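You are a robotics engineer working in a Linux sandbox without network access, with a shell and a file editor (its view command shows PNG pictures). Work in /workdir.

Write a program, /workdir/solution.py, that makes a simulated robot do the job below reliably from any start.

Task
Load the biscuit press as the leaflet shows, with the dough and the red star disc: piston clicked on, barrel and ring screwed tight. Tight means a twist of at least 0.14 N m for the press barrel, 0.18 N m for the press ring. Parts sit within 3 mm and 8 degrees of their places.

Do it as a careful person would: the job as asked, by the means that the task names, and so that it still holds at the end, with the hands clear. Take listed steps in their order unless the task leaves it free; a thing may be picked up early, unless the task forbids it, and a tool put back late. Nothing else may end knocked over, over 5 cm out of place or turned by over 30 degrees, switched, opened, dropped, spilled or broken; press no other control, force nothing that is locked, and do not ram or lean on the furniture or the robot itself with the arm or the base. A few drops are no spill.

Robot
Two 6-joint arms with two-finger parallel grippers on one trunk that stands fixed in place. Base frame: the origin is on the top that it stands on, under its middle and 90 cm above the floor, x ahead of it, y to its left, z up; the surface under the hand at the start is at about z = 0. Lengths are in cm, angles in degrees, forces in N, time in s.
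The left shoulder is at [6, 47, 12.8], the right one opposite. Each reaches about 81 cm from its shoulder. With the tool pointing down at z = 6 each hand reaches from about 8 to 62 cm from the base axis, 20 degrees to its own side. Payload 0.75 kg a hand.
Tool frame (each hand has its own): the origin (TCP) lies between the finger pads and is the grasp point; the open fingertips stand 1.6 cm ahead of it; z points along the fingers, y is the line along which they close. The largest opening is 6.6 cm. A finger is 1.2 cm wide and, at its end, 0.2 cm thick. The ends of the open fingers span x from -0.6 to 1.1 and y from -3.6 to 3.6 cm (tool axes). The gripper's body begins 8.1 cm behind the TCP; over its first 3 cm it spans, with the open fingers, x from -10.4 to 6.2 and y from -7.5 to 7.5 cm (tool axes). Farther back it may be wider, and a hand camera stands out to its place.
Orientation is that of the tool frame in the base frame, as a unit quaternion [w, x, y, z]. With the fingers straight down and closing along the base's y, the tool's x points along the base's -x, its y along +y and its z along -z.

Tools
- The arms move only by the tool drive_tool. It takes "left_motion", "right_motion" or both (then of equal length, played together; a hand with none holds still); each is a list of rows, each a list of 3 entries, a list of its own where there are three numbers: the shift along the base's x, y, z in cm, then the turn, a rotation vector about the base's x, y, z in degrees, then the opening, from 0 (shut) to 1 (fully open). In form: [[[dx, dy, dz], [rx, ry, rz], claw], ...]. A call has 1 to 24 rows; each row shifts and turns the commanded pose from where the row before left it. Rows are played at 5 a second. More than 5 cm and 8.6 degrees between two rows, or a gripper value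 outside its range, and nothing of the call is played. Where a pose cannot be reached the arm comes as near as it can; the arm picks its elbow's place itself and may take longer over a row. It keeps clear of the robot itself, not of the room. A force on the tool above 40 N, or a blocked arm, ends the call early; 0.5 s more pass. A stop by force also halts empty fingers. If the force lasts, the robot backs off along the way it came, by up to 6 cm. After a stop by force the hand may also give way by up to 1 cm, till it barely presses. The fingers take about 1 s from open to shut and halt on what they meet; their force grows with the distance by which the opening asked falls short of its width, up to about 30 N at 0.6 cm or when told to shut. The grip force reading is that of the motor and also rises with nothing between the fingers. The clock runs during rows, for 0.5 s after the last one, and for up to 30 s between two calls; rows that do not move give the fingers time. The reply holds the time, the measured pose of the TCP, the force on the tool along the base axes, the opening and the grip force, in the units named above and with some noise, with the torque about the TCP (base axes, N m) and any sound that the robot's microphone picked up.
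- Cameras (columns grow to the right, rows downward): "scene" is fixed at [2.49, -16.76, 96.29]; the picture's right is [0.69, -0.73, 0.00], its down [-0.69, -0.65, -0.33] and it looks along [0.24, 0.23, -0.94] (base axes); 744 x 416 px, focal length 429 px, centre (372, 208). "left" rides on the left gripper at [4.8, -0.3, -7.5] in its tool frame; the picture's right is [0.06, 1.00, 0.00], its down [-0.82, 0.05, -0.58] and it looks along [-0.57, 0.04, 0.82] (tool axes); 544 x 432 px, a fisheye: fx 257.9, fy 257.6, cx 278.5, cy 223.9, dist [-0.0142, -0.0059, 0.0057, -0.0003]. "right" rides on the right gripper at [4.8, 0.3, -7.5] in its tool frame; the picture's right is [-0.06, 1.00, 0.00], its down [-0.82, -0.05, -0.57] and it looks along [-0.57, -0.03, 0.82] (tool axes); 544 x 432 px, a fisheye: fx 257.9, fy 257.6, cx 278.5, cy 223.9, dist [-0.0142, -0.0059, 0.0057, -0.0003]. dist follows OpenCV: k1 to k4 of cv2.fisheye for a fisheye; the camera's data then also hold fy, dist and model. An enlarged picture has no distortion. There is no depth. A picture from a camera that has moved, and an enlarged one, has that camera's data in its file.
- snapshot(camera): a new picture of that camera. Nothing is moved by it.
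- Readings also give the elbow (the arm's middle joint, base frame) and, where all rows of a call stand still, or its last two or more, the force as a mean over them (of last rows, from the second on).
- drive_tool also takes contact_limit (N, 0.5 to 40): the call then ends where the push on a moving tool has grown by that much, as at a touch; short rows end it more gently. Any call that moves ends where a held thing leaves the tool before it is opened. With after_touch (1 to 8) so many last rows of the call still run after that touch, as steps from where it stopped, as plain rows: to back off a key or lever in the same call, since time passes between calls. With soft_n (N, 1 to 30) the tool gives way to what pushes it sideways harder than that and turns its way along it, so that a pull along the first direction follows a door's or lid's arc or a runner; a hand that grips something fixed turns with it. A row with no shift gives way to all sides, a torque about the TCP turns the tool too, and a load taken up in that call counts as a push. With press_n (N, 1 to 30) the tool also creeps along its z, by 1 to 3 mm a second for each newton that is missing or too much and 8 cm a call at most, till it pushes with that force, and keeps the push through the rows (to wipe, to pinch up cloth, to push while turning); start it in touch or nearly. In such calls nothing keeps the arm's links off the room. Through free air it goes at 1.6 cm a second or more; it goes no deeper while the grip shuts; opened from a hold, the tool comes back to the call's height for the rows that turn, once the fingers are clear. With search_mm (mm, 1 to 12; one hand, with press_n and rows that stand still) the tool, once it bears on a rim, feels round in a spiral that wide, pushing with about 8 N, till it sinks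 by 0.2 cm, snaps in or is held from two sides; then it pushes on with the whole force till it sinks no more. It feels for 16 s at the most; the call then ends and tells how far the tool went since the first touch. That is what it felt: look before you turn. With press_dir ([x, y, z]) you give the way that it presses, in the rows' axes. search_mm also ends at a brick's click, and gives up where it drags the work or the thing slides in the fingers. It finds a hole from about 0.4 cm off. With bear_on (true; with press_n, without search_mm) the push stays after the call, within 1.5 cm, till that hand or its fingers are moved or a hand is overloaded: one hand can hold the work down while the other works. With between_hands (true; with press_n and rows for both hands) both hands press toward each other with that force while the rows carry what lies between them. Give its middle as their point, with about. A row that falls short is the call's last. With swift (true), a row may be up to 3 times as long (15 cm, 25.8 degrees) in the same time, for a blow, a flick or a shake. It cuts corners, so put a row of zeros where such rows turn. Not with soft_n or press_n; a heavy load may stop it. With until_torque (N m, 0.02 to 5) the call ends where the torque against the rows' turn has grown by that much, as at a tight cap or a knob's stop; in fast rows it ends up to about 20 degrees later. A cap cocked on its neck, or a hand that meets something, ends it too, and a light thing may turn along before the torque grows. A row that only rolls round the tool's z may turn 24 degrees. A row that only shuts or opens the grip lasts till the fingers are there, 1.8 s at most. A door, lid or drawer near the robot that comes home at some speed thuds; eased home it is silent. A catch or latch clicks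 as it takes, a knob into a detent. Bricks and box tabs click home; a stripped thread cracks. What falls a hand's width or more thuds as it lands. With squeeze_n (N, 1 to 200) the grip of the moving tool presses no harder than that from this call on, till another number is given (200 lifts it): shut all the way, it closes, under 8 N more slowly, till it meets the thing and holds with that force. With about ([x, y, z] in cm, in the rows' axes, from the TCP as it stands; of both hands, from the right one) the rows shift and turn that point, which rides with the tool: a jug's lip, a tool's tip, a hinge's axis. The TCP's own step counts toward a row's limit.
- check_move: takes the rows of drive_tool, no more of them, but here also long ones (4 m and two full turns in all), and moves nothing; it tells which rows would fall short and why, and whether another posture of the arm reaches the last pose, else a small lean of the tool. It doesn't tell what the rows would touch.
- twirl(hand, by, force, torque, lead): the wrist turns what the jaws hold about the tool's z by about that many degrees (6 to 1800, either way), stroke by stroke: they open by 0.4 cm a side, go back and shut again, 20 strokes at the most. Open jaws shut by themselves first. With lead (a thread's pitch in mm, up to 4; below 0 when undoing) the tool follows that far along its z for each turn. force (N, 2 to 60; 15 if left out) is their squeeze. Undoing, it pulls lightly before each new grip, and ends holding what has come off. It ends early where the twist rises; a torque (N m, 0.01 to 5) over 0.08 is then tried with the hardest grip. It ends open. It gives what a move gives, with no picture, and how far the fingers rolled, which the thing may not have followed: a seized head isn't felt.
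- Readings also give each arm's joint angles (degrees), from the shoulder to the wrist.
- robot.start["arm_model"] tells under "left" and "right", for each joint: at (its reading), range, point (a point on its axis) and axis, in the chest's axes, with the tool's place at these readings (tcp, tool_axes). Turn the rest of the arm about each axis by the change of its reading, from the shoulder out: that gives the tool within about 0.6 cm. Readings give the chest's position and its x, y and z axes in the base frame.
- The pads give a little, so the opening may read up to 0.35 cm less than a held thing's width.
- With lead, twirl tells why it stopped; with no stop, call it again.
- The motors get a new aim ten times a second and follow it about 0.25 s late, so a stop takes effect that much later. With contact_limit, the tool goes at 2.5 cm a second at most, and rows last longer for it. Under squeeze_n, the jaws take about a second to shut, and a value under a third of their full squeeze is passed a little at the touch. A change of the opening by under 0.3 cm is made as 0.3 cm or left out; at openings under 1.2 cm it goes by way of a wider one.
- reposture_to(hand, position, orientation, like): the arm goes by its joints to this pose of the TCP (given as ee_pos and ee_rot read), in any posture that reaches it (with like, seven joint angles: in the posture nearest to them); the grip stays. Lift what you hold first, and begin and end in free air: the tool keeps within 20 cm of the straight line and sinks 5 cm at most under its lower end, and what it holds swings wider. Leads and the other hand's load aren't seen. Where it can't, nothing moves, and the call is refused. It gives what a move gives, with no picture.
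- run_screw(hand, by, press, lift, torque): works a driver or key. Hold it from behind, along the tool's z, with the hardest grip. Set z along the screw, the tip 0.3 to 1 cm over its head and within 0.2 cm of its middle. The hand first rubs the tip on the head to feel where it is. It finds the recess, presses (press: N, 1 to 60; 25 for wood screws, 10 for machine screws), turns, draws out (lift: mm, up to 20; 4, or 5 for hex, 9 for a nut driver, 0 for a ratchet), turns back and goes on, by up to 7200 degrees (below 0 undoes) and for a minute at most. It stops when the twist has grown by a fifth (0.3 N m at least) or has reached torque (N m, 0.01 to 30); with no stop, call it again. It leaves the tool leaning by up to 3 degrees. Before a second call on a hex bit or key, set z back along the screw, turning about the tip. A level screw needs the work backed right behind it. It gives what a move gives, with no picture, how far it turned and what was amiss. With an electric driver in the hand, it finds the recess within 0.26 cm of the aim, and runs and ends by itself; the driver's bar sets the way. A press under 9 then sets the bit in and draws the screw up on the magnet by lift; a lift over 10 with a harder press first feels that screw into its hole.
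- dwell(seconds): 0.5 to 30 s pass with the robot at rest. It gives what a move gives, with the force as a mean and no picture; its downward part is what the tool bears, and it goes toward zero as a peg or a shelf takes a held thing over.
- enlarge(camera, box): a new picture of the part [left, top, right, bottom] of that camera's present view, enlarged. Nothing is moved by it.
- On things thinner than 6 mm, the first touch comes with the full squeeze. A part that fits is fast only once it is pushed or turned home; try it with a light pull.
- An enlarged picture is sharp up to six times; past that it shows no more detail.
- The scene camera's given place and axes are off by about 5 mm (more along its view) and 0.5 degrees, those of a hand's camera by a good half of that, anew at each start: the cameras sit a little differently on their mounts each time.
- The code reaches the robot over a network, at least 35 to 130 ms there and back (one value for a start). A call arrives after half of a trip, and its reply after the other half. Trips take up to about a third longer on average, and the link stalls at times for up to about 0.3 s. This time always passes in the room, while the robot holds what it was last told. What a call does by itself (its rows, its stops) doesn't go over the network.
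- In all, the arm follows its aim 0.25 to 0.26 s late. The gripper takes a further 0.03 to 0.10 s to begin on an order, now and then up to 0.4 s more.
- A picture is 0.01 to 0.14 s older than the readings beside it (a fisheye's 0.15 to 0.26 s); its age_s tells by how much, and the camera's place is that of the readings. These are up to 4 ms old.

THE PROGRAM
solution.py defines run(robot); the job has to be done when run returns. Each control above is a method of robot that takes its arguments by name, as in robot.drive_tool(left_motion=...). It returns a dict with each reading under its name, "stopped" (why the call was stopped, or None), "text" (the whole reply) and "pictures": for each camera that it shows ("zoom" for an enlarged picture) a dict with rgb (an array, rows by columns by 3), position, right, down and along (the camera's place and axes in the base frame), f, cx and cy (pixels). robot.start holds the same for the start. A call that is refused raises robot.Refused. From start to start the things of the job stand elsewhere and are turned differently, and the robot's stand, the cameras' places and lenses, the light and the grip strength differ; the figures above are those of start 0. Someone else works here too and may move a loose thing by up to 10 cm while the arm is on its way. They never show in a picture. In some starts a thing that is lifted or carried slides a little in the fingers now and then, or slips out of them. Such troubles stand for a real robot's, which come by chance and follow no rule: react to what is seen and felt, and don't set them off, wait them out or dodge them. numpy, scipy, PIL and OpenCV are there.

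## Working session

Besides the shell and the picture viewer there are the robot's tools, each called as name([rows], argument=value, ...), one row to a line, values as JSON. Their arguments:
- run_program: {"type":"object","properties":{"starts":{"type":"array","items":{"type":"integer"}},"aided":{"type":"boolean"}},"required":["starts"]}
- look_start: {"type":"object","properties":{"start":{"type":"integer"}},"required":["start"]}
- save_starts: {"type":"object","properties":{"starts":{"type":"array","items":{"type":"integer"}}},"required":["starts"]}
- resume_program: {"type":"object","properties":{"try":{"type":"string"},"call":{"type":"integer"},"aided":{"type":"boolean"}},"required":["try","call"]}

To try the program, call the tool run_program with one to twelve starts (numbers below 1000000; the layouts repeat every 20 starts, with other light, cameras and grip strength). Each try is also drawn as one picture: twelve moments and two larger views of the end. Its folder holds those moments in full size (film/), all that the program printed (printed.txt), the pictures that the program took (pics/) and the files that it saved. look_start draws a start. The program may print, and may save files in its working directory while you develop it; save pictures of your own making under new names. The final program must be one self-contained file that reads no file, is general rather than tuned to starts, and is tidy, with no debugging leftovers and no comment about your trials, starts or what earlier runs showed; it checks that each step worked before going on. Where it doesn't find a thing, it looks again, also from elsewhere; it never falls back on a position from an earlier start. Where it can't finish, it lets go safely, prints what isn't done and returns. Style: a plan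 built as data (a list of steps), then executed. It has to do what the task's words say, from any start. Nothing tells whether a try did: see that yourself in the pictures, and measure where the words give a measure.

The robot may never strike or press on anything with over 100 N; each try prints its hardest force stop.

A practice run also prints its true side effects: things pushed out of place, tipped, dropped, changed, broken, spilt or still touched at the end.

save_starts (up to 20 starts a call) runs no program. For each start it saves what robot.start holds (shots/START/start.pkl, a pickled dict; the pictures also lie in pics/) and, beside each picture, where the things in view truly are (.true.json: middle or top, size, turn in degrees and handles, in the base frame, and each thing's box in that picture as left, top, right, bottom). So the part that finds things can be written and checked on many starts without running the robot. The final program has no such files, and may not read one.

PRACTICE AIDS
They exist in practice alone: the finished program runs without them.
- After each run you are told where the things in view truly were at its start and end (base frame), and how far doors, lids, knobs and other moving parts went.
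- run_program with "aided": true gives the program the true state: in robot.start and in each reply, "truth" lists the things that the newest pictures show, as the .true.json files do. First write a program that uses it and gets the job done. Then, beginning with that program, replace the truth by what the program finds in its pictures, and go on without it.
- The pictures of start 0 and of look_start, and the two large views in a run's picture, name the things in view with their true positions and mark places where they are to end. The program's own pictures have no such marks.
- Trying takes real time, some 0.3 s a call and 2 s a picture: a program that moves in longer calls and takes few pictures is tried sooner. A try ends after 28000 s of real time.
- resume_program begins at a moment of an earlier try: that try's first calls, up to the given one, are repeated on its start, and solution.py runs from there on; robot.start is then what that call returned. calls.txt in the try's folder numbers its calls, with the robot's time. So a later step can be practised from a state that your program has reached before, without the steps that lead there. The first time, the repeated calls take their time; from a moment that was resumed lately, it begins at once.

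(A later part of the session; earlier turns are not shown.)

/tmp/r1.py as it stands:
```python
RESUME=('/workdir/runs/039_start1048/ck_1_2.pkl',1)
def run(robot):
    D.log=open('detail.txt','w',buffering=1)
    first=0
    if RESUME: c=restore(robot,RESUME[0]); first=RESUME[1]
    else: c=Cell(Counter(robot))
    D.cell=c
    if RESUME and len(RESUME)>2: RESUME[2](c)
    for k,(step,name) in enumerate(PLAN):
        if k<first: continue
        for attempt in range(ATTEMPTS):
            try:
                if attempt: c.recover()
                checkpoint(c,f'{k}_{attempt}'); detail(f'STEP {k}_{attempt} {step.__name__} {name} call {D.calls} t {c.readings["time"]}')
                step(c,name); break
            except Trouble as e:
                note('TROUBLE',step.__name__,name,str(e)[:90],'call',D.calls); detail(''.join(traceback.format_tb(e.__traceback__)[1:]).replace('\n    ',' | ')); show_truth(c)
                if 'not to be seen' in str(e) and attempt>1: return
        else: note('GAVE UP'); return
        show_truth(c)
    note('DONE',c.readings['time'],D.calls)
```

```bash
cd /workdir; sed -n 1,135p src/e_job.py
```

```text
# ----------------------------------------------------------------- the job

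# floor: about how high its foot is at first; grip: the fingertips' height on it; width: the opening when it is held;
# squeeze: the grip's force; fall: how far it sinks when let go; rest and seat: its foot's height on the press after
# that and at the end; slack: how much higher it may seem without being caught on a rim; twist: what counts as tight.
Part = namedtuple("Part", "floor grip width squeeze fall rest seat slack twist")
FULL_SQUEEZE, SWIVEL_SQUEEZE = 200, 8
PARTS = {
    "head": Part(0.0, 4.3, 5.3, FULL_SQUEEZE, 0.0, 0.0, 0.0, None, None),
    "barrel": Part(0.3, 10.2, 4.9, FULL_SQUEEZE, 0.0, 6.75, 6.0, 0.45, 0.14),
    "dough": Part(0.3, 6.6, 3.5, 4.5, 2.6, 9.3, 9.3, 0.7, None),
    "disc": Part(1.2, 0.55, 4.8, FULL_SQUEEZE, 0.25, 17.4, 17.4, 0.4, None),
    "ring": Part(0.3, 0.95, 5.65, FULL_SQUEEZE, 0.0, 17.7, 16.9, 0.45, 0.18),
    "piston": Part(0.3, 0.95, 4.05, FULL_SQUEEZE, 0.0, 7.7, 7.5, 0.55, None),
}
PITCH = 0.3
TURNING_GRIPS = {"piston": 1.1, "disc": 0.1, "ring": 1.15}  # the fingertips' height on a flat part that is overturned
DRAG = 2.3  # how far it is drawn, on its edge, to tip it over
LOADED_HEIGHT, TRAY_HEIGHT = 18.7, 1.4
LEANS = (0, 10, 18, 25, 31, 37, 43)
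RAISING_LEANS, TURNING_LEANS = (56, 63, 70, 80, 90, 100), (-25, -31, -37, -65, -90)
OVER_LOW_THINGS, OVER_TALL_THINGS = 5.0, 15.0
BARRED = 100.0  # the cost of what cannot be done
ATTEMPTS = 8
VIEWS = [np.array([x, y, 0.0]) for x, y in [(24, 19), (24, -19), (22, 0), (34, 16), (34, -16), (15, 20), (15, -20),
                                             (33, -1), (26, 32), (26, -32), (17, -1), (39, 28), (39, -28)]]

Grip = namedtuple("Grip", "cost arm place yaw lean")


def gripping(place, height, yaw, lean=0.0):
    """The tool's pose for holding a part, with the fingertips' lowest corner at that height on it.

    Fingers that come from the side reach a little past its middle.
    """
    slope = np.sin(np.radians(lean))
    pad = np.array([0.9 * max(0.0, slope), 0.0, Fingers.TIP - max(0.0, abs(lean) - 45) / 70])
    rotation, corner = hand_rotation(yaw, lean), Fingers.NEAR if lean > 0 else Fingers.FAR
    tool = Pose(place.p + (height + (corner - pad[0]) * slope) * UP - rotation @ pad, rotation)
    return tool.turned(swing(UP, place.axis), place.p)


def fingertips(tool):
    return tool.outward(np.array([[Fingers.NEAR, side * Arm.WIDEST / 2, Fingers.TIP] for side in (1, -1)]))


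def carrying(grasp, foot, rotation):
    """The tool's pose, about so turned, that stands the held part upright with its foot at a point."""
    tool = Pose(np.zeros(3), rotation)
    part = tool * grasp
    return tool.turned(swing(part.axis, UP), part.p).shifted(foot - part.p)


def on_edge(name):
    """The frame in a flat part that is upright when it stands on its edge; the origin is where it will tip to."""
    return Pose(SHAPES[name].radius * np.array([-1.0, 0.0, 1.0]), turn([0.0, 90.0, 0.0]))


def peering(tool, name, lean):
    """A pose near this one from which the camera sees past the held part to where it goes.

    What is under a long part in a leaning hand is out of the picture, so the hand then stands aside.
    """
    if name in ("barrel", "dough") and lean > 15:
        return tool * Pose([1.0, 6.0 * np.sign(tool.R[0, 1]), -4.5])
    return tool * Pose([-2.5, 0.0, -3.5])


class Cell:
    """The robot, what it knows of the things on the table, and the steps of the job."""

    def __init__(self, robot):
        self.robot, self.readings, self.estimates = robot, robot.start, Estimates()
        self.arms = [Arm(self, "left"), Arm(self, "right")]
        self.known = {}    # how the loose things whose places are known are turned; the head stands for the press
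        self.lost = {}     # where to look first for the others
        self.spots = {}    # where each thing stood when it was first seen
        self.fitted = {}   # the heights of the parts on the press
        self.snags = []    # where the fingertips were when they met something
        self.tried = []    # the part, the arm and the lean of each try at putting a part on
        self.upturned = set()
        self.free_twist = {}
        self.snapped = False

    def order(self, control, **arguments):
        try:
            self.readings = getattr(self.robot, control)(**arguments)
        except self.robot.Refused as reason:
            raise Trouble(str(reason))
        self.snapped |= "snap" in self.readings["text"]
        return self.readings["stopped"]

    # what stands where

    def shape(self, name):
        shape = UPTURNED[name] if name in self.upturned else SHAPES[name]
        for part, z in self.fitted.items() if name == "head" else ():
            shape = shape.under(SHAPES[part], z, centred=part != "dough")
        return shape

    def held_shape(self, arm):
        shape = self.shape(arm.held)
        soft = PARTS[arm.held].squeeze < FULL_SQUEEZE
        return Squashed(shape, (arm.opening() + 0.07) / (2 * shape.radius)) if soft else shape

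    def grip_height(self, name):
        return TURNING_GRIPS[name] if name in TURNING_GRIPS and self.overturned(name) else PARTS[name].grip

    def place(self, name):
        return Pose(self.estimates[name], self.known[name])

    def overturned(self, name):
        return name in self.upturned or lies(self.place(name))

    def remember(self, name, pose, spread):
        flat = tilt_of(pose) < 6
        self.known[name] = np.eye(3) if flat else turn(swing(UP, pose.axis))
        middle = self.shape(name).middle
        foot = pose.at(middle) - middle * self.known[name][:, 2]
        if name == "head" and flat:
            self.estimates.reset(name, foot * [1, 1, 0], [spread, spread, 0.02])
        else:
            self.estimates.reset(name, foot, [spread] * 3)

    def lose(self, name):
        self.lost[name] = self.estimates[name]
        del self.known[name]
        return Trouble(f"the {name} is not where it was")

    def farthest(self):
        """How far ahead the parts stood at the most. The leaflet stands some way beyond."""
        return max(spot[0] for spot in self.spots.values())

    def horizon(self):
        """How far ahead parts are sought. They stand together; what shows far beyond is a picture on the leaflet."""
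```

```bash
cd /workdir; sed -n 135,470p src/e_job.py
```

```text
        """How far ahead parts are sought. They stand together; what shows far beyond is a picture on the leaflet."""
        return self.farthest() + 13 if len(self.spots) > 1 else np.inf

    def on_press(self, z):
        return self.place("head").at(z)

    def things(self, but=()):
        return [(self.shape(name), self.place(name)) for name in self.known if name not in but]

    def gaps(self, arm, tools, but=()):
        """How near the hand and what it holds come to each thing, at these poses."""
        body = HAND if arm.held is None else np.vstack([HAND, arm.grasp.outward(self.shape(arm.held).corners)])
        points = np.vstack([tool.outward(body) for tool in tools])
        things = self.things(but) + [(MAST, Pose(np.zeros(3)))]
        return np.array([shape.distance(place.inward(points)) for shape, place in things])

    # looking

    def blockers(self, arm, tool, but=()):
        held = [(self.held_shape(arm), tool * arm.grasp)] if arm.held and arm.held not in but else []
        return [(Fingers(arm.opening()), tool)] + held + self.things(but)

    def measure(self, arm, name, shape, guess, reach, tilt):
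        """Fits a shape to an enlarged picture of the place where it is thought to be.

        Where that is not clear, it may be nearer or farther, and a loose part may lie askew.
        """
        camera, tool = arm.photograph(guess.outward(shape.corners), reach + 0.5)
        spread = [reach, reach, max(0.3, reach / 2), tilt, tilt, tilt]
        middle = guess.at(shape.middle)
        guesses = [guess.shifted(share * reach * unit(middle - camera.pose.p)) for share in (0, 0.7, -0.7)]
        guesses += [guess.turned(guess.R @ vector, middle) for vector in circle(16, 0, 6) if name != "head"]
        return find_shape(camera, shape, guesses, reach, spread, self.blockers(arm, tool(), but=[name])), camera, tool

    def learn(self, arm, name, fit, camera, tool):
        """Takes from a fit both the thing's place and what is off in the arm."""
        middle, seen = self.shape(name).middle, camera.pose.inverse() * fit.pose

        def misfit():
            pose = tool() * arm.true_mount() * seen
            return np.r_[pose.at(middle) - self.estimates[name] - middle * UP, swing(UP, pose.axis)[:2]]

        noise = fit.covariance[:5, :5] + np.diag([0.015, 0.015, 0.03, 0.15, 0.15]) ** 2
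        for _ in range(2):
            if self.estimates.update(misfit, noise, gate=5):
                self.known[name] = np.eye(3)
                return
            self.estimates.loosen(name, [1.0, 1.0, 0.0 if name == "head" else 0.7])
        self.remember(name, fit.pose, 0.5)

    def sight(self, arm, name, reach):
        """Looks closely at a thing whose place is about known."""
        place = self.place(name)
        fit, camera, tool = self.measure(arm, name, self.shape(name), place, reach, free_turn(place))
        if fit.match < GOOD_MATCH:
            raise self.lose(name)
        self.learn(arm, name, fit, camera, tool)

    def sight_top(self, arm):
        """The pose of the press as its top shows it; the top is what the next part has to meet."""
        press = self.shape("head")
        fit = self.measure(arm, "head", press.top(5.7), self.place("head"), 0.5, 0.5)[0]
        if fit.match < GOOD_MATCH:
            raise self.lose("head")
        return Pose(fit.pose.at(press.height) - press.height * UP)

    def sight_on_press(self, arm, name, z):
        """Fits the topmost part of the press. Gives the fit and its foot's height."""
        shape, own = SHAPES[name].top(3.2), name if name == "dough" else "head"
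        fit = self.measure(arm, own, shape, Pose(self.on_press(z)), 0.7, 4)[0]
        return fit, fit.pose.at(shape.height)[2] - shape.height - self.on_press(0)[2]

    def check_grip(self, arm):
        """Makes sure that the part is held, and tells whether it was seen how it sits in the fingers."""
        if not self.holds(arm):
            raise Trouble(f"the {arm.held} is not held as it should be")
        shape, hand = self.held_shape(arm), arm.pose()
        camera, tool = arm.photograph((hand * arm.grasp).outward(shape.corners), 1.5)
        guesses = [tool() * arm.grasp.turned([0, a, 0], Fingers.TIP * UP) for a in (0, 10, -10, 20, -20, 32, -32)]
        blockers = self.blockers(arm, tool(), but=[arm.held])
        fit = find_shape(camera, shape, guesses, 1.0, [0.7, 0.7, 0.5, 4, 4, 1], blockers)
        if fit.match > GOOD_MATCH:
            arm.grasp = tool().inverse() * fit.pose
        return fit.match > GOOD_MATCH

    def holds(self, arm):
        return arm.held is not None and abs(arm.opening() - PARTS[arm.held].width) < 0.5

    def missing(self):
        return [name for name in PARTS if name not in self.known and name not in self.fitted]

    def find_all(self, but=None):
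        """Looks from one place after another till every loose thing is found. One of them may stay missing."""
        views = [self.lost[name] * [1, 1, 0] for name in self.missing() if name in self.lost]
        views += sorted(VIEWS, key=lambda view: length(view - views[0])) if views else VIEWS
        for view in views:
            if self.missing() and view[0] < self.horizon() - 5:
                self.survey(view)
        for name in self.missing():
            if name != but:
                raise Trouble(f"the {name} is not to be seen")

    def survey(self, view):
        """Seeks the missing things round a point; what seems to be there is checked from another side."""
        arm = min(self.arms, key=lambda arm: length(view - arm.shoulder))
        poses = [Pose(view, hand_rotation(arm.facing(view), lean)) * Pose([-1.8, 0, -27]) for lean in LEANS]
        pairs = [[pose * Pose([0, aside, 0]) for aside in (3, -3)] for pose in poses if arm.stretch(pose) < 56]
        pair = next((pair for pair in pairs if self.gaps(arm, pair).min() > 2 and arm.reaches(*pair)), None)
        if pair is None:
            return
        self.travel(arm, pair[0])
        camera, tool = arm.photograph()
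        survey = Survey(camera, self.blockers(arm, tool()))
        guesses = [(name, camera.pose.inverse() * guess, z)
                   for name in self.missing() for guess, z in self.candidates(survey, name)]
        if guesses:
            arm.move(pair[1])
        for name, seen, z in guesses:
            guess = tool() * arm.true_mount() * seen
            if name in self.missing() and guess.p[0] < self.horizon():
                self.confirm(arm, name, guess, z)

    def candidates(self, survey, name):
        """Where a thing seems to be in a wide picture. One that was lost may have fallen over."""
        self.upturned.discard(name)
        shape, points = self.shape(name), survey.in_view[survey.in_view[:, 0] < self.horizon()]
        paints = PAINTS[name][:1] if name == "head" and self.fitted else PAINTS[name]
        standing = [Pose(point + PARTS[name].floor * UP) for point in points]
        found = survey.candidates(shape, paints, standing)
        if name in self.lost and name in UPTURNED:
            found += survey.candidates(UPTURNED[name], paints[-1:], standing)
        if name in self.lost and name in SIDE_PAINTS:
            lying = [Pose(point + (shape.radius + 0.5) * UP - shape.height / 2 * axis, turn(swing(UP, axis)))
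                     for point in points for axis in circle(1, 0, 48)]
            found += survey.candidates(shape, SIDE_PAINTS[name], lying)
        return found

    def shows_underside(self, arm, name, guess):
        shape = UPTURNED[name]
        fit, camera, _ = self.measure(arm, name, shape, guess, 0.8, free_turn(guess))
        telltale = fit_edges(camera, Round(shape.solids, shape.rings[:1], []), fit.pose, [0.03] * 6, widths=(1.5, 1))
        return fit.match > 0.58 and telltale.match > 0.3

    def confirm(self, arm, name, guess, z):
        """Takes a sighting for true if it holds from this side too. A mere picture would seem to move or to tilt."""
        self.upturned.discard(name)
        if name in self.lost and name in UPTURNED and self.shows_underside(arm, name, guess):
            self.upturned.add(name)
        shape = self.shape(name)
        fit, camera, tool = self.measure(arm, name, shape, guess, 0.8, free_turn(guess))
        moved = fit.pose.at(shape.middle) - guess.at(shape.middle)
        stays = length(np.cross(moved, unit(guess.at(shape.middle) - camera.pose.p))) < 0.6 + shape.height / 10
        stays &= name in self.lost or tilt_of(fit.pose) < 10
        if stays and fit.match - 0.15 * length(moved) > 0.53 and fit.seen > 0.7 and abs(fit.pose.p[2] - z) < 2.5:
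            self.known[name] = np.eye(3)
            self.estimates.reset(name, np.r_[fit.pose.p[:2], z], [3.0, 3.0, 0.02 + z / 2])
            self.learn(arm, name, fit, camera, tool)
            self.spots.setdefault(name, self.estimates[name])

    # getting about

    def travel(self, arm, goal):
        """Goes to a pose by a way that clears the things, once the other arm has made room."""
        for other in self.arms:
            if other is not arm and not other.bent_up():
                self.park(other)
        self.go(arm, goal)

    def go(self, arm, goal):
        """Takes the lowest way that clears the things, and the press wherever it may be; swerves round the mast."""
        start, ways = arm.pose(), []
        least = min(start.p[2], goal.p[2])
        if length((goal.p - start.p)[:2]) > 6 or length(swing(start.axis, goal.axis)) > 45:
            unseen = 0.0 if "head" in self.known else self.shape("head").height + 2
            hang, over = (length(arm.grasp.p), OVER_LOW_THINGS) if arm.held else (Fingers.TIP, OVER_TALL_THINGS)
            least = max(least, hang + max(over, unseen))
        enough = np.minimum(2.5, self.gaps(arm, [goal]) - 0.3)
        for swerve, height in product((0, 4, 8), least + 1.5 * np.arange(14)):
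            way = [arm.lifted(pose.shifted(outward * unit(pose.p * [1, 1, 0])), height)
                   for pose, outward in ((start, 0), (start, swerve), (goal, swerve), (goal, 0))]
            poses = [pose for leg in zip(way, way[1:]) for pose in arm.path(*leg)]
            shortfall = np.maximum(enough - self.gaps(arm, poses), 0).sum()
            shortfall += max(0.0, max(map(arm.stretch, poses)) - arm.REACH - 0.5)
            ways.append((shortfall + (height + 2 * swerve) / 100, way))
            if shortfall == 0:
                break
        arm.move(*min(ways, key=lambda way: way[0])[1], goal)

    def park(self, arm):
        spot = np.array([24.0, np.sign(arm.shoulder[1]) * 37.0, 26.0])
        goal = Pose(spot, hand_rotation(arm.facing(spot)))
        if arm.bent_up():
            back = self.from_the_side(arm, 9)
            arm.move(back.raised(arm.pose().p[2] - back.p[2]), back.raised(14), speed=1.5)
            arm.bend_wrist(goal, 90)
        elif length(arm.pose().p - spot) > 4:
            self.go(arm, goal)

    def upright_arm(self):
        """The arm that best reaches over the press with its hand upright."""
        top = Pose(self.on_press(self.shape("head").height))
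        tools = {arm: gripping(top, 2, arm.facing(top.p)) for arm in self.arms if not arm.bent_up()}
        arm = min(tools, key=lambda arm: arm.stretch(tools[arm]))
        if not arm.reaches(tools[arm]):
            raise Trouble("the press is out of reach")
        return arm

    def hover(self, top, aside=0):
        """Brings the nearer hand upright over the press, above a height. Gives the arm and its yaw."""
        arm = self.upright_arm()
        yaw = arm.facing(self.on_press(0)) + aside
        self.travel(arm, gripping(Pose(self.on_press(top)), 2, yaw))
        return arm, yaw

    # choosing

    def approach(self, name, place, yaw, lean):
        """The way in to a grip: high above, near, just above, and the grip itself."""
        tool = gripping(place, self.grip_height(name), yaw, lean)
        depth = place.outward(self.shape(name).corners)[:, 2].max() - fingertips(tool)[:, 2].min()
        near = tool.raised(depth + 2.5)
        back = max(3.0, (OVER_TALL_THINGS - near.at(Fingers.TIP)[2]) / -near.axis[2])
        return near.shifted(-back * near.axis), near, tool.raised(depth + 1.0), tool

    def hindrance(self, arm, tools, but=()):
        """What speaks against these poses: a stretched or folded arm, things or trays close by, the leaflet's side."""
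        x, _, z = np.vstack([tool.outward(HAND) for tool in tools]).T
        beyond = (x - 0.3 * z).max() - self.farthest()
        strain = max(max(stretch - 55.5, 3 * (20 - stretch)) for stretch in map(arm.stretch, tools))
        over_trays = min(tool.outward(HAND[HAND[:, 2] < -6])[:, 2].min() for tool in tools) - TRAY_HEIGHT
        gap = min(self.gaps(arm, tools, but).min(), 2 * over_trays)
        return max(0.0, strain) + max(0.0, beyond - 7) + 3 * max(0.0, 2.2 - gap) + BARRED * (gap < 0.2)

    def best_grip(self, name, grips):
        """Chooses among grips, each with the cost that it has later on. Jaws that close on a level clear most."""
        options = []
        for cost, arm, place, yaw, lean in grips:
            tools = self.approach(name, place, yaw, lean)
            cost += self.hindrance(arm, tools, [name, "head"] if place.p[2] > 5 else [name]) + arm.stretch(tools[3]) / 4
            cost += sum(max(0.0, 6 - 1.5 * length(tip - snag)) for tip in fingertips(tools[3]) for snag in self.snags)
            cost += 15 * abs(tools[3].R[2, 1])
            options.append((Grip(cost, arm, place, yaw, lean), tools))
        for grip, tools in sorted(options, key=lambda option: option[0].cost):
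            if grip.cost < BARRED and grip.arm.reaches(tools[0], tools[3]):
                return grip
        raise Trouble(f"no way to take the {name} and bring it to its place")

    def plan_transfer(self, name, foot):
        """Chooses the grip for bringing a standing part's foot to a point."""
        place, grips = self.place(name), []
        for arm, lean in product(self.arms, LEANS):
            tool = gripping(Pose(foot), PARTS[name].grip, arm.facing(foot), lean)
            tools = tool.raised(1.5), peering(tool, name, lean)
            cost = lean / 10 + max(0.0, max(map(arm.stretch, tools)) - 55.5) + self.tried.count((name, arm, lean))
            if arm.reaches(*tools):
                grips += [Grip(cost + abs(aside) / 100, arm, place, arm.facing(place.p) + aside, lean)
                          for aside in range(-150, 151, 15)]
        return self.best_grip(name, grips)

    def plan_raising(self, name):
        """Chooses the grip for standing up a part that lies. The dough may stand on either end."""
        places, grips = [self.place(name)], []
        if name == "dough":
            places.append(Pose(places[0].at(SHAPES[name].height), turn(swing(UP, -places[0].axis))))
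        for arm, lean in product(self.arms, RAISING_LEANS):
            grasp = gripping(Pose(np.zeros(3)), PARTS[name].grip, 0, lean).inverse()
            cost = self.stance(arm, name, grasp, self.spots[name])[0]
            grips += [Grip(cost, arm, place, heading(place.axis) + roll, lean)
                      for place in places for roll in (0, -20, 20)]
        return self.best_grip(name, grips)

    def plan_turning(self, name):
        """Chooses the grip for standing a flat part on its edge where it is."""
        place, grips = self.place(name), []
        for arm, lean in product(self.arms, TURNING_LEANS):
            grasp = gripping(Pose(np.zeros(3)), self.grip_height(name), 0, lean).inverse() * on_edge(name)
            cost = self.stance(arm, name, grasp, place.p * [1, 1, 0], DRAG)[0]
            grips += [Grip(cost, arm, place, yaw, lean) for yaw in range(0, 360, 15)]
        return self.best_grip(name, grips)

    def stance(self, arm, name, grasp, foot, drag=0.0):
        """The cost and the yaw of the best way to stand a part, so held, on a spot and to draw it on from there."""
        options = []
        for aside in range(-135, 136, 15):
            yaw = arm.facing(foot) + aside
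            tool = carrying(grasp, foot, hand_rotation(yaw))
            tools = tool, tool.raised(7), tool.shifted(-drag * (tool * grasp).R[:, 0])
            cost = abs(aside) / 100 + self.hindrance(arm, tools, [name]) + BARRED * (not arm.reaches(*tools))
            options.append((cost, yaw))
        return min(options)

    def awkwardness(self, foot):
        """How far the loaded press would be out of easy reach there, or too near the mast for a turning hand."""
        stretch = min(arm.stretch(gripping(Pose(foot), LOADED_HEIGHT + 2, 0)) for arm in self.arms)
        return max(0.0, stretch - 56.5) + max(0.0, 15.3 - length(foot[:2]))

    # handling

    def take(self, name, grip):
        arm = grip.arm

        def way():
            return self.approach(name, self.place(name), grip.yaw, grip.lean)

        self.travel(arm, way()[0])
        self.sight(arm, name, 1.5)
        arm.move(way()[1], speed=1.5)
        arm.descend(way()[2], within=0.15)
        self.sight(arm, name, 0.7)
        if arm.descend(way()[3], stride=0.4) < 0.45:
            arm.ease_off()
            arm.set_opening(0, PARTS[name].squeeze)
        if arm.opening() > PARTS[name].width + 0.25:
            self.snags += list(fingertips(arm.pose()))
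            raise Trouble(f"the fingers met something at the {name}")
        place = self.place(name) * Pose(np.zeros(3), turn(grip.yaw * UP))
        arm.held, arm.grasp = name, arm.pose().inverse() * place
        self.lose(name)
        for _ in range(9):
            arm.rise(1.5)
            self.check_grip(arm)
            if not lies(place) or (arm.pose() * arm.grasp).p[2] > OVER_LOW_THINGS:
                break

    def set_down(self, arm, foot):
        """Stands the held part on a spot. One that lies in the hand is turned upright well above the table."""
        name = arm.held
        rotation = hand_rotation(self.stance(arm, name, arm.grasp, foot)[1])
        above = carrying(arm.grasp, foot + 2 * UP, rotation)
        if lies(arm.pose() * arm.grasp):
            for pose in (arm.pose(), above):
                self.travel(arm, arm.lifted(pose, length(arm.grasp.p) + OVER_LOW_THINGS))
        self.travel(arm, above)
        self.check_grip(arm)
        arm.descend(carrying(arm.grasp, foot - 0.3 * UP, rotation), arm.grasp.p, 0.2, stride=0.4)
        self.remember(name, Pose(foot), 0.7)
```

```bash
cd /workdir; sed -n 470,800p src/e_job.py
```

```text
        self.remember(name, Pose(foot), 0.7)
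        self.let_go(arm, self.shape(name).height - self.grip_height(name) + 1.0)
        self.sight(arm, name, 1.0)

    def stand_up(self, name):
        grip = self.plan_raising(name)
        self.remember(name, grip.place, 0.5)
        self.take(name, grip)
        self.set_down(grip.arm, self.spots[name])

    def turn_over(self, name):
        """Stands a flat part on its edge and draws it on, so that it swivels in the fingers and tips over."""
        grip = self.plan_turning(name)
        arm, foot = grip.arm, grip.place.p * [1, 1, 0]
        self.take(name, grip)
        grasp = arm.grasp * on_edge(name)
        goal = carrying(grasp, foot, hand_rotation(self.stance(arm, name, grasp, foot, DRAG)[1]))
        self.travel(arm, arm.pose().raised(OVER_LOW_THINGS))
        self.travel(arm, goal.raised(OVER_LOW_THINGS))
        arm.descend(goal.raised(-1), within=0.3, stride=0.4)
        arm.held = None
        arm.set_opening(0, SWIVEL_SQUEEZE)
        arm.draw(DRAG * (goal * arm.grasp).axis, 10.0)
        self.let_go(arm, 4)
        self.find_all()
        if self.overturned(name):
            raise Trouble(f"the {name} is not the right way up")

    def let_go(self, arm, clear):
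        """Opens the hand and lifts it by that much."""
        arm.ease_off()
        arm.set_opening(arm.WIDEST)
        arm.held = None
        arm.rise(clear)

    def insert(self, arm, lean):
        """Lowers the held part into its place on the press; where it meets a rim, lifts it and tries again."""
        mouth = self.shape("head").height
        rotation = hand_rotation(arm.facing(self.on_press(0)), lean)

        def outlook():
            return peering(carrying(arm.grasp, self.on_press(mouth), rotation), arm.held, lean)

        self.travel(arm, outlook().raised(1))
        self.sight(arm, "head", 1.5)
        for miss in [np.zeros(3)] * 3 + list(circle(0.12, 0, 4)):
            arm.descend(outlook().raised(-1), within=0.3)
            self.check_grip(arm)
            entered = self.enter(arm, self.sight_top(arm).shifted(miss), rotation)
            self.estimates.loosen("head", [0.2, 0.2, 0])
            if entered or not self.withdraw(arm):
                return
            arm.move(outlook(), speed=1)
            self.sight(arm, "head", 0.8)
        raise Trouble(f"the {arm.held} does not go into its place")

    def enter(self, arm, press, rotation):
        """Tells whether the held part went all the way down. A soft grip hides a touch, so it is watched too."""
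        part, mouth = PARTS[arm.held], self.shape("head").height

        def lower(z, within, stride):
            return arm.descend(carrying(arm.grasp, press.at(z), rotation), arm.grasp.p, within, stride) < part.slack

        lower(mouth + 0.35, 0.06, 3.0)
        if part.squeeze < FULL_SQUEEZE:
            if not (lower(mouth - 0.9, 0.2, 0.35) and self.check_grip(arm)):
                return False
            foot = press.inward((arm.pose() * arm.grasp).p)
            if length(foot[:2]) > 0.6 or foot[2] > mouth - 0.4:
                return False
        for _ in range(3):
            if lower(part.rest + part.fall, 0.3, 0.35):
                return True
            arm.ease_off()
        return False

    def withdraw(self, arm):
        """Lifts the held part off the press. If the press comes along, the part is on; it is then lowered again."""
        arm.ease_off()
        low, press, place = arm.pose(), self.shape("head"), self.place("head")
        lift = max(1.0, press.height + 1 - (low * arm.grasp).p[2])
        arm.rise(lift)
        self.check_grip(arm)
        stays, rises = (self.measure(arm, "head", press, place.raised(z), 0.4, 2)[0] for z in (0, lift))
        if rises.match < stays.match or rises.pose.p[2] < place.p[2] + lift / 2:
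            return True
        arm.descend(low, within=0.3, stride=0.4)
        return False

    def sits(self, arm, name):
        """Tells whether a part is in its place on the press, and gives its pose if it shows there at all."""
        part = PARTS[name]
        fit, z = self.sight_on_press(arm, name, part.rest)
        there = fit.match > GOOD_MATCH and z > part.seat - 0.3
        if there and z < part.rest + part.slack and tilt_of(fit.pose) < 5:
            self.fitted[name] = part.rest
        return name in self.fitted, fit.pose if there else None

    def come_over(self, name, aside):
        """Brings a hand close over the top of the press. Gives the arm, its yaw and the press's pose."""
        self.find_all()
        top = self.shape("head").height
        arm, yaw = self.hover(top, aside)
        self.sight(arm, "head", 1.2)
        arm.descend(gripping(Pose(self.on_press(top)), 0.7, yaw), within=0.15)
        fit, z = self.sight_on_press(arm, name, self.fitted[name])
        if fit.match > GOOD_MATCH:
            self.fitted[name] = float(np.clip(z, PARTS[name].seat, PARTS[name].rest))
        return arm, yaw, self.sight_top(arm)

    def grip_to_turn(self, name):
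        arm, yaw, press = self.come_over(name, 158)
        if arm.descend(gripping(press, self.fitted[name] + PARTS[name].grip, yaw), within=0.08, stride=0.4) > 0.45:
            raise Trouble(f"the fingers met something at the {name}")
        arm.set_opening(0)
        self.estimates.loosen("head", [0.5, 0.5, 0])
        if abs(arm.opening() - PARTS[name].width) > 0.3:
            raise Trouble(f"the {name} is not held as it should be")
        return arm, press.p

    def from_the_side(self, arm, back):
        """The pose of a level hand that is so far from holding the barrel."""
        foot = self.on_press(0)
        return gripping(Pose(foot), 10.5, arm.facing(foot), 86) * Pose([0, 0, -back])

    def steady(self, arm):
        """Takes hold of the barrel from the side."""
        for each in self.arms:
            self.park(each)
        arm.bend_wrist(self.from_the_side(arm, 9).raised(14), -60)
        arm.move(self.from_the_side(arm, 9))
        for reach, way in ((2.0, (7, 5.5, 4.5)), (0.8, (3.5, 2.5, 1.5, 0.7, 0, 0))):
            self.sight(arm, "head", reach)
            for back in way:
                arm.step(self.from_the_side(arm, back))
        arm.set_opening(0)
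        self.estimates.loosen("head", [0.3, 0.3, 0])
        if abs(arm.opening() - PARTS["barrel"].width) > 0.3:
            raise Trouble("the barrel is not held as it should be")

    def leave_press(self, arm):
        arm.ease_off()
        self.remember("head", Pose(arm.pose().at(1.0)), 0.4)
        self.let_go(arm, self.on_press(self.shape("head").height)[2] + 0.7 - arm.pose().at(Fingers.TIP)[2])

    # the steps

    def calibrate(self, _):
        for arm in sorted(self.arms, key=lambda arm: abs(arm.pose().p[1])):
            self.park(arm)
            for shift, least_match in zip(circle(5, 0, 4), (0.9, 0.87, 0.84, 0.78)):
                if arm.calibrate_mount(least_match):
                    break
                arm.move(arm.pose().shifted(shift))
            else:
                raise Trouble(f"the {arm.side} fingers do not show clearly")

    def stand(self, name):
        """Sees that the head stands where a hand can work over it; if not, sets it a little way off."""
        self.find_all()
        first = self.spots[name]
        spots = first + np.vstack([circle(radius, 0, 16) for radius in (0, 1.4, 2.8)])
        spot = min(spots, key=lambda spot: self.awkwardness(spot) + length(spot - first) / 10)
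        if self.awkwardness(self.on_press(0)) > self.awkwardness(spot) + 0.7:
            grip = self.plan_transfer(name, spot)
            self.take(name, grip)
            self.set_down(grip.arm, spot)

    def put_on(self, name):
        part, height = PARTS[name], SHAPES[name].height
        self.find_all(but=name)
        if name not in self.known:
            arm, _ = self.hover(max(part.rest + height, self.shape("head").height))
            self.sight(arm, "head", 1.2)
            sits, pose = self.sits(arm, name)
            if sits:
                return
            if pose is None:
                raise Trouble(f"the {name} is not to be seen")
            self.remember(name, pose, 0.3)
        if self.overturned(name):
            (self.turn_over if name in UPTURNED else self.stand_up)(name)
        grip = self.plan_transfer(name, self.on_press(self.shape("head").height))
        self.take(name, grip)
        self.tried.append((name, grip.arm, grip.lean))
        self.insert(grip.arm, grip.lean)
        self.lost[name] = self.on_press(0)
        self.let_go(grip.arm, height - part.grip + 1.0)
        if not self.sits(grip.arm, name)[0]:
            raise Trouble(f"the {name} does not sit right")

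    def click(self, name):
        arm, yaw, press = self.come_over(name, 0)
        arm.set_opening(2.4)
        goal = gripping(press, self.shape("head").height, yaw) * Pose([-0.3, 0, 0])
        arm.descend(goal.raised(0.2), within=0.08)
        for _ in range(20):
            if self.snapped or arm.bearing() > 31:
                break
            arm.bear(goal.p, 40)
        self.estimates.loosen("head", [0.5, 0.5, 0])
        arm.ease_off()
        arm.rise(1.0)
        arm.set_opening(arm.WIDEST)
        if not self.snapped:
            raise Trouble(f"the {name} did not click")
        self.fitted[name] = PARTS[name].seat

    def screw(self, name):
        """Runs a part down its thread. The hand bears on it, so that the table's friction holds the press."""
        part, twists = PARTS[name], []
        for _ in range(7):
            arm, spot = self.grip_to_turn(name)
            seated, left = False, self.fitted[name] - part.seat
            while arm.roll() < 128 and not seated:
                stopped = arm.bear(spot, 6 if left > 0.12 else 10, 40, until_torque=0.1)
                twists.append(arm.twist())
                left -= PITCH * 40 / 360
                seated = stopped or twists[-1] > np.median(twists) + 0.12 or left < -0.15
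            self.fitted[name] = part.seat + max(left, 0.0)
            self.leave_press(arm)
            if seated and self.sight_on_press(arm, name, self.fitted[name])[1] < part.seat + 0.2:
                self.fitted[name], self.free_twist[name] = part.seat, float(np.clip(np.median(twists), 0.03, 0.12))
                return
        raise Trouble(f"the {name} does not run down its thread")

    def tighten(self, name, most=22.0, angle=4.0):
        """Turns on in small steps till the twist is well over what counts as tight.

        It bears down with that force at most, and less where the pads begin to slide down the part.
        """
        part = PARTS[name]
        arm, spot = self.grip_to_turn(name)
        lowest = arm.pose().p[2] - min(2.5, part.grip - 0.4)
        force, best = min(most, 15.0), 0.0
        for _ in range(50):
            height = arm.pose().p[2]
            arm.bear(spot, force, angle if arm.bearing() > force - 7 else 0)
            force = min(most, force + (1.0 if arm.pose().p[2] > height - 0.12 else -1.5))
            if arm.twist() - self.free_twist[name] > part.twist:
                best = max(best, arm.steady_twist() - self.free_twist[name])
            if best > 1.8 * part.twist or arm.pose().p[2] < lowest:
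                break
        self.leave_press(arm)
        if best < part.twist + 0.06:
            raise Trouble(f"the {name} is not tight")

    def hold_and_tighten(self, name):
        self.find_all()
        self.steady(next(arm for arm in self.arms if arm is not self.upright_arm()))
        self.tighten(name, most=7.0, angle=1.0)

    def clear_away(self, _):
        for arm in sorted(self.arms, key=Arm.bent_up):
            arm.set_opening(arm.WIDEST)
            self.park(arm)

    def recover(self):
        """After trouble: sets down what is held, and gets the hands open and clear."""
        for arm in sorted(self.arms, key=Arm.bent_up):
            if self.holds(arm):
                self.set_down(arm, self.spots[arm.held])
            elif arm.bent_up():
                self.clear_away("hands")
            elif arm.claw < 1 or arm.bearing() > arm.TOUCH:
                if arm.held:
                    self.lost[arm.held] = arm.pose().p
                self.let_go(arm, 3)


PLAN = [
    (Cell.calibrate, "cameras"),
    (Cell.stand, "head"),
    (Cell.put_on, "piston"),
    (Cell.click, "piston"),
    (Cell.stand, "head"),
    (Cell.put_on, "barrel"),
    (Cell.screw, "barrel"),
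    (Cell.tighten, "barrel"),
    (Cell.put_on, "dough"),
    (Cell.put_on, "disc"),
    (Cell.put_on, "ring"),
    (Cell.screw, "ring"),
    (Cell.hold_and_tighten, "ring"),
    (Cell.clear_away, "hands"),
]


def title(step, name):
    return f"{step.__name__.replace('_', ' ')} the {name}"


def carry_out(cell, step, name):
    """Tries a step till it has worked, and tells whether it has."""
    for attempt in range(ATTEMPTS):
        try:
            if attempt:
                cell.recover()
            step(cell, name)
            return True
        except Trouble as trouble:
            print(f"{title(step, name)}: {trouble}")
    return False


def run(robot):
    cell = Cell(robot)
    for number, (step, name) in enumerate(PLAN):
        if not carry_out(cell, step, name):
            with suppress(Trouble):
                cell.recover()
                cell.clear_away("hands")
            print("Not done:", ", ".join(title(*rest) for rest in PLAN[number:]))
            return
    print("The press is loaded.")
```

```bash
cd /workdir; cat src/c_arm.py
```

```text
# ----------------------------------------------------------- the estimates

class Estimates:
    """A Kalman filter for what is off in each arm and its camera, and for where the parts stand."""

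    def __init__(self):
        self.values, self.covariance, self.slots = np.zeros(0), np.zeros((0, 0)), {}

    def __getitem__(self, name):
        return self.values[self.slots[name]]

    def reset(self, name, values, spread):
        if name not in self.slots:
            self.slots[name] = len(self.values) + np.arange(len(values))
            self.values = np.r_[self.values, values]
            self.covariance = np.pad(self.covariance, (0, len(values)))
        slot = self.slots[name]
        self.values[slot] = values
        self.covariance[slot, :] = self.covariance[:, slot] = 0
        self.loosen(name, spread)

    def loosen(self, name, spread):
        slot = self.slots[name]
        self.covariance[slot, slot] += np.square(spread)

    def update(self, misfit, noise, gate=np.inf):
        """Makes misfit() small. Beyond the gate nothing changes; tells if the measurement was taken."""
        before = self.values.copy()
        for attempt in range(3):
            now = misfit()
            rates = np.zeros((len(now), len(before)))
            for k in range(len(before)):
                self.values[k] += 1e-4
                rates[:, k] = (misfit() - now) * 1e4
                self.values[k] -= 1e-4
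            expected = rates @ self.covariance @ rates.T + noise
            if attempt == 0 and now @ np.linalg.solve(expected, now) > gate ** 2:
                return False
            gain = np.linalg.solve(expected, rates @ self.covariance).T
            self.values = before - gain @ (now - rates @ (self.values - before))
        self.covariance = self.covariance - gain @ expected @ gain.T
        return True


# ------------------------------------------------------------------ an arm

class Arm:
    """One arm with its gripper and camera. Poses are true ones, as far as the estimates tell."""

    JOINTS = [0, 1, 3, 4, 5, 6]
    WIDEST = 6.6
    REACH = 59.0  # from the shoulder to the wrist
    TOUCH = 8.0   # a bearing that the joints' friction alone does not give

    def __init__(self, cell, side):
        self.cell, self.side, self.estimates = cell, side, cell.estimates
        model = cell.robot.start["arm_model"][side]
        chest = np.array(cell.robot.start["chest position"])
        self.zero = np.array(model["at"])[self.JOINTS]
        self.ranges = np.array(model["range"])[self.JOINTS]
        self.points = np.array(model["point"])[self.JOINTS] + chest
        self.axes = unit(np.array(model["axis"])[self.JOINTS])
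        self.home = self.read_pose()
        self.shoulder, self.wrist = self.points[1], self.home.inward(self.points[4])
        self.sense = np.sign(self.axes[5] @ self.home.axis)
        self.lens = cell.robot.start["pictures"][side]
        self.mount = self.home.inverse() * Camera(self.lens).pose
        self.estimates.reset(side + " joints", np.zeros(6), [1.0, 0.7, 0.7, 2.0, 2.0, 2.5])
        self.estimates.reset(side + " base", np.zeros(3), [0.4, 0.4, 0.4])
        self.estimates.reset(side + " mount", np.zeros(6), [0.3, 0.3, 0.4, 0.25, 0.25, 0.25])
        self.looked_from = self.joints()
        self.sag = np.zeros(2)
        self.claw = 1.0
        self.held, self.grasp = None, None

    # readings

    def reading(self, name):
        return self.cell.readings[f"{self.side}_{name}"]

    def read_pose(self):
        w, x, y, z = self.reading("ee_rot")
        return Pose(self.reading("ee_pos"), Rotation.from_quat([x, y, z, w]).as_matrix())

    def joints(self):
        return np.array(self.reading("joint angles"))[self.JOINTS]

    def opening(self):
        return self.reading("grip_width")

    def bent_up(self):
        return self.joints()[4] < 0

    def roll(self):
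        """The last joint's angle; it grows clockwise as seen from behind the hand."""
        return self.sense * self.joints()[5]

    def bearing(self):
        """How hard the tool bears down. The shoulder's torque tells that with the least friction in it."""
        points, axes, tool = self.chain(self.joints())
        torque = np.cross(axes[1], points[4] - points[1]) @ self.reading("ft_force")
        return float(torque / (np.cross(axes[1], tool.p - points[1]) @ UP))

    def twist(self):
        """How hard the tool twists clockwise, with the last joint's friction in it."""
        return float(-self.read_pose().axis @ self.reading("torque"))

    def steady_twist(self):
        twists = [self.twist()]
        for _ in range(2):
            self.cell.order("dwell", seconds=0.5)
            twists.append(self.twist())
        return float(np.mean(twists))

    # kinematics

    def chain(self, joints):
        """The joints' points and axes, and the tool's pose, at these readings."""
        link, points, axes = Pose(np.zeros(3)), [], []
        for point, axis, angle in zip(self.points, self.axes, joints - self.zero):
            points.append(link.outward(point))
            axes.append(link.R @ axis)
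            link = link.turned(axes[-1] * angle, points[-1])
        return np.array(points), np.array(axes), link * self.home

    def stretch(self, pose):
        return length(pose.outward(self.wrist) - self.shoulder)

    def lifted(self, pose, height):
        """The pose brought up to that height, or as near to it as the arm reaches."""
        offset = pose.outward(self.wrist) - self.shoulder
        headroom = np.sqrt(max(0.0, self.REACH ** 2 - offset[:2] @ offset[:2])) - offset[2]
        return pose.raised(max(0.0, min(height - pose.p[2], headroom)))

    def facing(self, point):
        """The yaw at which the hand's camera faces the shoulder from this point."""
        return heading(point - self.shoulder)

    def posture(self, goal):
        """The joint angles for a pose, or None where it is out of easy reach."""
        if self.stretch(goal) > self.REACH:
            return None
        joints = self.zero.copy()
        for _ in range(20):
            points, axes, tool = self.chain(joints)
            error = np.r_[goal.p - tool.p, swing(tool.axis, goal.axis)]
            if length(error) < 0.2:
                joints[5] = wrap(joints[5] + self.sense * turn_vector(tool.R.T @ goal.R)[2])
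                room = np.minimum(joints - self.ranges[:, 0], self.ranges[:, 1] - joints)
                return joints if room.min() > 3 and abs(joints[3]) < 85 and joints[4] > 20 else None
            rates = np.c_[np.radians(np.cross(axes, tool.p - points)), axes - np.outer(axes @ tool.axis, tool.axis)]
            step = np.linalg.lstsq(rates[:5].T, error, rcond=None)[0]
            joints[:5] += step * min(1.0, 20 / np.abs(step).max())
        return None

    def reaches(self, *goals):
        return all(self.posture(goal) is not None for goal in goals)

    def corrected(self, read, chain):
        for point, axis, error in list(zip(chain[0], chain[1], self.estimates[self.side + " joints"]))[::-1]:
            read = read.turned(axis * error, point)
        return read.shifted(self.estimates[self.side + " base"])

    def pose(self):
        return self.corrected(self.read_pose(), self.chain(self.joints()))

    def true_mount(self):
        error = self.estimates[self.side + " mount"]
        return Pose(self.mount.p + error[:3], turn(error[3:]) @ self.mount.R)

    # looking

    def photograph(self, points=None, margin=0.0):
        """A picture, enlarged round the points if given, and a function for the tool's pose in it."""
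        if points is None:
            picture = self.cell.robot.snapshot(camera=self.side)["pictures"][self.side]
        else:
            lens = Camera(self.lens, self.pose() * self.true_mount())
            pixels = np.clip(lens.pixels(points), 0, lens.size)
            half = np.ptp(pixels, axis=0).max() / 2 + margin * lens.f[0] / length(points.mean(0) - lens.pose.p)
            half = np.clip(half, 46, 150)
            middle = np.clip((pixels.min(0) + pixels.max(0)) / 2, half, lens.size - half)
            box = [float(v) for v in np.r_[middle - half, middle + half]]
            picture = self.cell.robot.enlarge(camera=self.side, box=box)["pictures"]["zoom"]
        camera = Camera(picture)
        read, chain = camera.pose * self.mount.inverse(), self.chain(self.joints())
        travel = np.abs(self.joints() - self.looked_from)
        self.estimates.loosen(self.side + " joints", 0.01 + 0.003 * np.minimum(travel, 40))
        self.looked_from = self.joints()
        camera.pose = self.corrected(read, chain) * self.true_mount()
        return camera, lambda: self.corrected(read, chain)

    def calibrate_mount(self, least_match):
        """Finds how the camera sits on the hand from where the open fingers show; tells if that worked."""
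        fingers = Fingers(self.opening())
        camera, tool = self.photograph(self.pose().outward(fingers.corners), 0.2)
        guesses = [tool().shifted(depth * camera.pose.axis) for depth in (0, 0.5, -0.5, 1, -1)]
        fit = find_shape(camera, fingers, guesses, 0.8, [0.4, 0.4, 0.5, 0.25, 0.25, 0.25], enough=0.92)
        seen = camera.pose.inverse() * fit.pose
        tips = np.array([[0.3, y, Fingers.TIP] for y in (-3.3, 3.3)])
        return fit.match > least_match and self.estimates.update(
            lambda: ((self.true_mount() * seen).outward(tips) - tips).ravel(), 0.025 ** 2 * np.eye(6), gate=6)

    # moving

    def play(self, twists, **options):
        """Shifts and turns the tool, a row for each twist. Tells whether a torque limit stopped it."""
        askew = turn(swing(self.pose().axis, self.read_pose().axis))
        rows = [[twist[:3].tolist(), (askew @ twist[3:]).tolist(), self.claw] for twist in twists]
        for first in range(0, len(rows), 24):
            stopped = self.cell.order("drive_tool", **{self.side + "_motion": rows[first:first + 24]}, **options)
            if stopped and "until_torque" in options and "torque" in stopped:
                return True
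            if stopped:
                raise Trouble(stopped)
        return False

    def path(self, start, goal, speed=2.5):
        """Eased poses from start to goal, the way round that keeps the last joint in its range."""
        tip = swing(start.axis, goal.axis)
        spin = turn_vector((turn(tip) @ start.R).T @ goal.R)[2]
        final = self.roll() + spin + wrap(self.facing(goal.p) - self.facing(start.p))
        spin += wrap(final) - final
        shift = goal.p - start.p
        count = int(np.ceil(max(length(shift) / speed, (length(tip) + abs(spin)) / 5.2, 1e-6)))
        share = np.linspace(0, 1, count + 1)
        share = share * share * (3 - 2 * share)
        return [Pose(start.p + s * shift, turn(s * tip) @ start.R @ turn(s * spin * UP)) for s in share]

    def within(self, goal, distance):
        twist = self.pose().twist_to(goal)
        return length(twist[:3]) < distance and length(twist[3:]) < 4 * distance

    def move(self, *goals, speed=2.5):
        """Goes through poses in straight lines. Each has to be reached before the next is begun."""
        for goal in goals:
            for allowed in (0.4, 1.5, 1.5):
                if not self.within(goal, allowed):
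                    poses = self.path(self.pose(), goal, speed)
                    self.play([a.twist_to(b) for a, b in zip(poses, poses[1:])] + [np.zeros(6)])
            if not self.within(goal, 2.0):
                raise Trouble(f"the {self.side} arm does not get where it should")

    def bend_wrist(self, goal, bend):
        """Goes by the joints to a pose in free air, with the wrist bent down (above 0) or up."""
        x, y, z, w = Rotation.from_matrix(goal.R).as_quat()
        like = list(self.reading("joint angles"))
        like[4:] = 0.0, bend, 0.0
        self.cell.order("reposture_to", hand=self.side, position=goal.p.tolist(), orientation=[w, x, y, z], like=like)
        if not self.within(goal, 3.0):
            raise Trouble(f"the {self.side} arm does not get where it should")

    def step(self, goal, pace=2.0, **options):
        twist = self.pose().twist_to(goal)
        count = int(np.ceil(max(length(twist[:3]) / 0.4, length(twist[3:]) / pace, 1)))
        return self.play([twist / count] * count, **options)

    def descend(self, goal, point=UP, within=0.1, stride=3.0):
        """Comes straight down to a pose in steps, each of which mends what is off to the side.

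        The joints' friction then acts one way only. point: the place on the tool that has to be true.
        Ends at a touch. Tells how much higher than the goal the tool is.
        """
        tries = 5
        for _ in range(60):
            pose = self.pose()
            off = pose.outward(point) - goal.outward(point)
            true = length(off[:2]) < within and length(swing(pose.axis, goal.axis)) < 12 * within
            tries -= off[2] < 0.1
            if (off[2] < 0.1 and true) or tries < 0 or self.bearing() > self.TOUCH:
                break
            down = np.clip(off[2], 0, np.clip(off[2] / 2, 0.3, stride))
            self.step(goal.raised(max(off[2], -0.3) - down))
        return off[2]

    def rise(self, height):
        """Goes straight up in steps, each of which mends what is off to the side."""
        goal = self.pose().raised(height)
        for _ in range(30):
            rest = goal.p[2] - self.pose().p[2]
            if rest < 0.15:
                break
            self.step(goal.raised(-max(rest - 0.5, 0)))

    def bear(self, spot, force, angle=0.0, **options):
        """One step with the hand upright over a spot: nearer to bearing with a force, and round by an angle.

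        The hand hangs a little under its command. It is turned about the commanded axis, so that it does not wobble;
        what wobble is left tells how that axis lies.
        """
        pose = self.pose()
        lift = np.clip((self.bearing() - force) / 16, -0.4, 0.4) - PITCH * angle / 360
        twist = np.r_[0.3 * (spot - pose.p)[:2], lift, 0.6 * swing(pose.axis, -UP) + angle * unit(np.r_[self.sag, -1])]
        count = int(np.ceil(max(length(twist[3:]) / 8.2, 1)))
        stopped = self.play([twist / count] * count, **options)
        if angle > 30 and not stopped:
            wobble = self.pose().axis[:2] - 0.4 * pose.axis[:2]
            self.sag += 0.5 * np.linalg.solve(turn(-angle * UP)[:2, :2] - np.eye(2), wobble)
        return stopped

    def draw(self, shift, force):
        """Goes along a level line in small steps, bearing down with about a force."""
        start = self.pose()
        for share in np.linspace(0.1, 1, 10):
            height = self.pose().p[2] - start.p[2] + np.clip((self.bearing() - force) / 12, -0.35, 0.2)
            self.step(start.shifted(share * shift).raised(max(height, -1.2)))

    def ease_off(self):
        """Takes the push off what the tool bears on."""
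        pose = self.pose()
        for count in range(12):
            if self.bearing() < (2 if count else 5.5):
                break
            self.step(pose.raised(self.pose().p[2] - pose.p[2] + min(0.4, 0.1 + self.bearing() / 20)))

    def set_opening(self, opening, squeeze=200):
        self.claw = float(np.clip(opening / self.WIDEST, 0, 1))
        self.play([np.zeros(6)] * 3, squeeze_n=squeeze)
```

```bash
cd /workdir; ls runs | grep 049; cat runs/049_start4017/printed.txt; cat dev/why3.py; cat dev/mc.py; cat exp/r1.py
```

```text
049_start4004
049_start4007
049_start4008
049_start4009
049_start4012
049_start4013
049_start4014
049_start4015
049_start4016
049_start4017
049_start4018
049_start4019
put on the piston: the piston is not where it was
hold and tighten the ring: the ring is not tight
hold and tighten the ring: the ring is not tight
hold and tighten the ring: the ring is not tight
The press is loaded.
import sys; sys.path.insert(0,'/workdir/dev')
from plan_test import *
import collections
rng=np.random.default_rng(0)
c=cell(15)
for k in('piston','barrel'): del c.known[k]; c.fitted[k]=S.PARTS[k].seat
c.remember('head',S.Pose([31.2,-8.5,0]),.1)
arm=c.arms[1]
for lean in (80,85,90):
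    grasp=S.gripping(S.Pose(np.zeros(3)),6.6,0,lean).inverse()
    print(lean,[(z,round(c.stance(arm,'dough',grasp,np.array([36.3,-22.7,z]))[0],1)) for z in (0.0,0.1,0.2,0.3,0.4)])
R=collections.Counter()
for i in range(30):
    hd=20+rng.normal(0,2); ax=np.array([np.cos(np.radians(hd)),np.sin(np.radians(hd)),0])
    c.remember('head',S.Pose(np.r_[[31.2,-8.5]+rng.normal(0,.3,2),0]),.1); c.spots['dough']=np.array([36.34,-22.65,0.3])+rng.normal(0,[.3,.3,.05])
    c.remember('dough',S.Pose(np.array([41.7,-11.5,2.0])+rng.normal(0,.4,3)-3.9*ax,S.turn(S.swing(S.UP,ax))),.1)
    try: g=c.plan_raising('dough'); R[g.lean]+=1
    except S.Trouble: R['none']+=1
print(R)
"""Monte Carlo of the planner on parts that have fallen"""
import sys; sys.path.insert(0,'/workdir/dev')
from plan_test import *
import collections
rng=np.random.default_rng(1); ORDER=['piston','barrel','dough','disc','ring']
def scene(n,k):
    c=cell(n)
    for o in ORDER[:ORDER.index(k)]: del c.known[o]; c.fitted[o]=S.PARTS[o].seat
    return c
def sample(c,k,tilt):
    sh=S.SHAPES[k]
    while True:
        s=rng.uniform(0,1); p=(1-s)*c.spots[k]+s*c.on_press(0)+np.r_[rng.normal(0,5,2),0]; a=rng.uniform(0,2*np.pi)
        ax=np.array([np.cos(a)*np.sin(np.radians(tilt)),np.sin(a)*np.sin(np.radians(tilt)),np.cos(np.radians(tilt))])
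        p[2]=0.2+sh.radius*np.sin(np.radians(tilt))+sh.height/2*ax[2]
        pose=S.Pose(p-ax*sh.height/2,S.turn(S.swing(S.UP,ax)))
        pts=np.vstack([pose.outward(S.circle(sh.radius,z,12)) for z in np.linspace(0,sh.height,6)])
        if all(s_.distance(pl.inward(pts))>0 for s_,pl in c.things([k])+[(S.MAST,S.Pose([0,0,0]))]) and p[0]>7 and p[0]<c.farthest()+7: return pose
for mode in sys.argv[2:]:
    k,what=mode.split(':'); R=collections.Counter(); costs=[]; t0=time.time()
    for i in range(int(sys.argv[1])):
        c=scene(i%20,k); pose=sample(c,k,{'lie':90,'tilt':20,'flat':0,'turn':0,'edge':90}[what]); c.remember(k,pose,.1)
        try:
            g=c.plan_raising(k) if what=='lie' else c.plan_turning(k) if what in('turn','edge') else c.plan_transfer(k,c.on_press(c.shape('head').height))
            R[g.lean]+=1; costs.append(g.cost)
        except S.Trouble: R['none']+=1; print('   none',i%20,pose.at(S.SHAPES[k].height/2).round(),pose.axis.round(1),'press',c.on_press(0)[:2])
    print(mode,dict(R),'cost',np.percentile(costs,[50,90,100]).round(),'%.1fs each'%((time.time()-t0)/int(sys.argv[1])))
RESUME=None
def run(robot):
    D.log=open('detail.txt','w',buffering=1)
    first=0
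    if RESUME: c=restore(robot,RESUME[0]); first=RESUME[1]
    else: c=Cell(Counter(robot))
    D.cell=c
    if RESUME and len(RESUME)>2: RESUME[2](c)
    for k,(step,name) in enumerate(PLAN):
        if k<first: continue
        for attempt in range(ATTEMPTS):
            try:
                if attempt: c.recover()
                checkpoint(c,f'{k}_{attempt}'); detail(f'STEP {k}_{attempt} {step.__name__} {name} call {D.calls} t {c.readings["time"]}')
                step(c,name); break
            except Trouble as e:
                note('TROUBLE',step.__name__,name,str(e)[:90],'call',D.calls); detail(''.join(traceback.format_tb(e.__traceback__)[1:]).replace('\n    ',' | ')); show_truth(c)
                if 'not to be seen' in str(e) and attempt>1: return
        else: note('GAVE UP'); return
        show_truth(c)
    note('DONE',c.readings['time'],D.calls)
```

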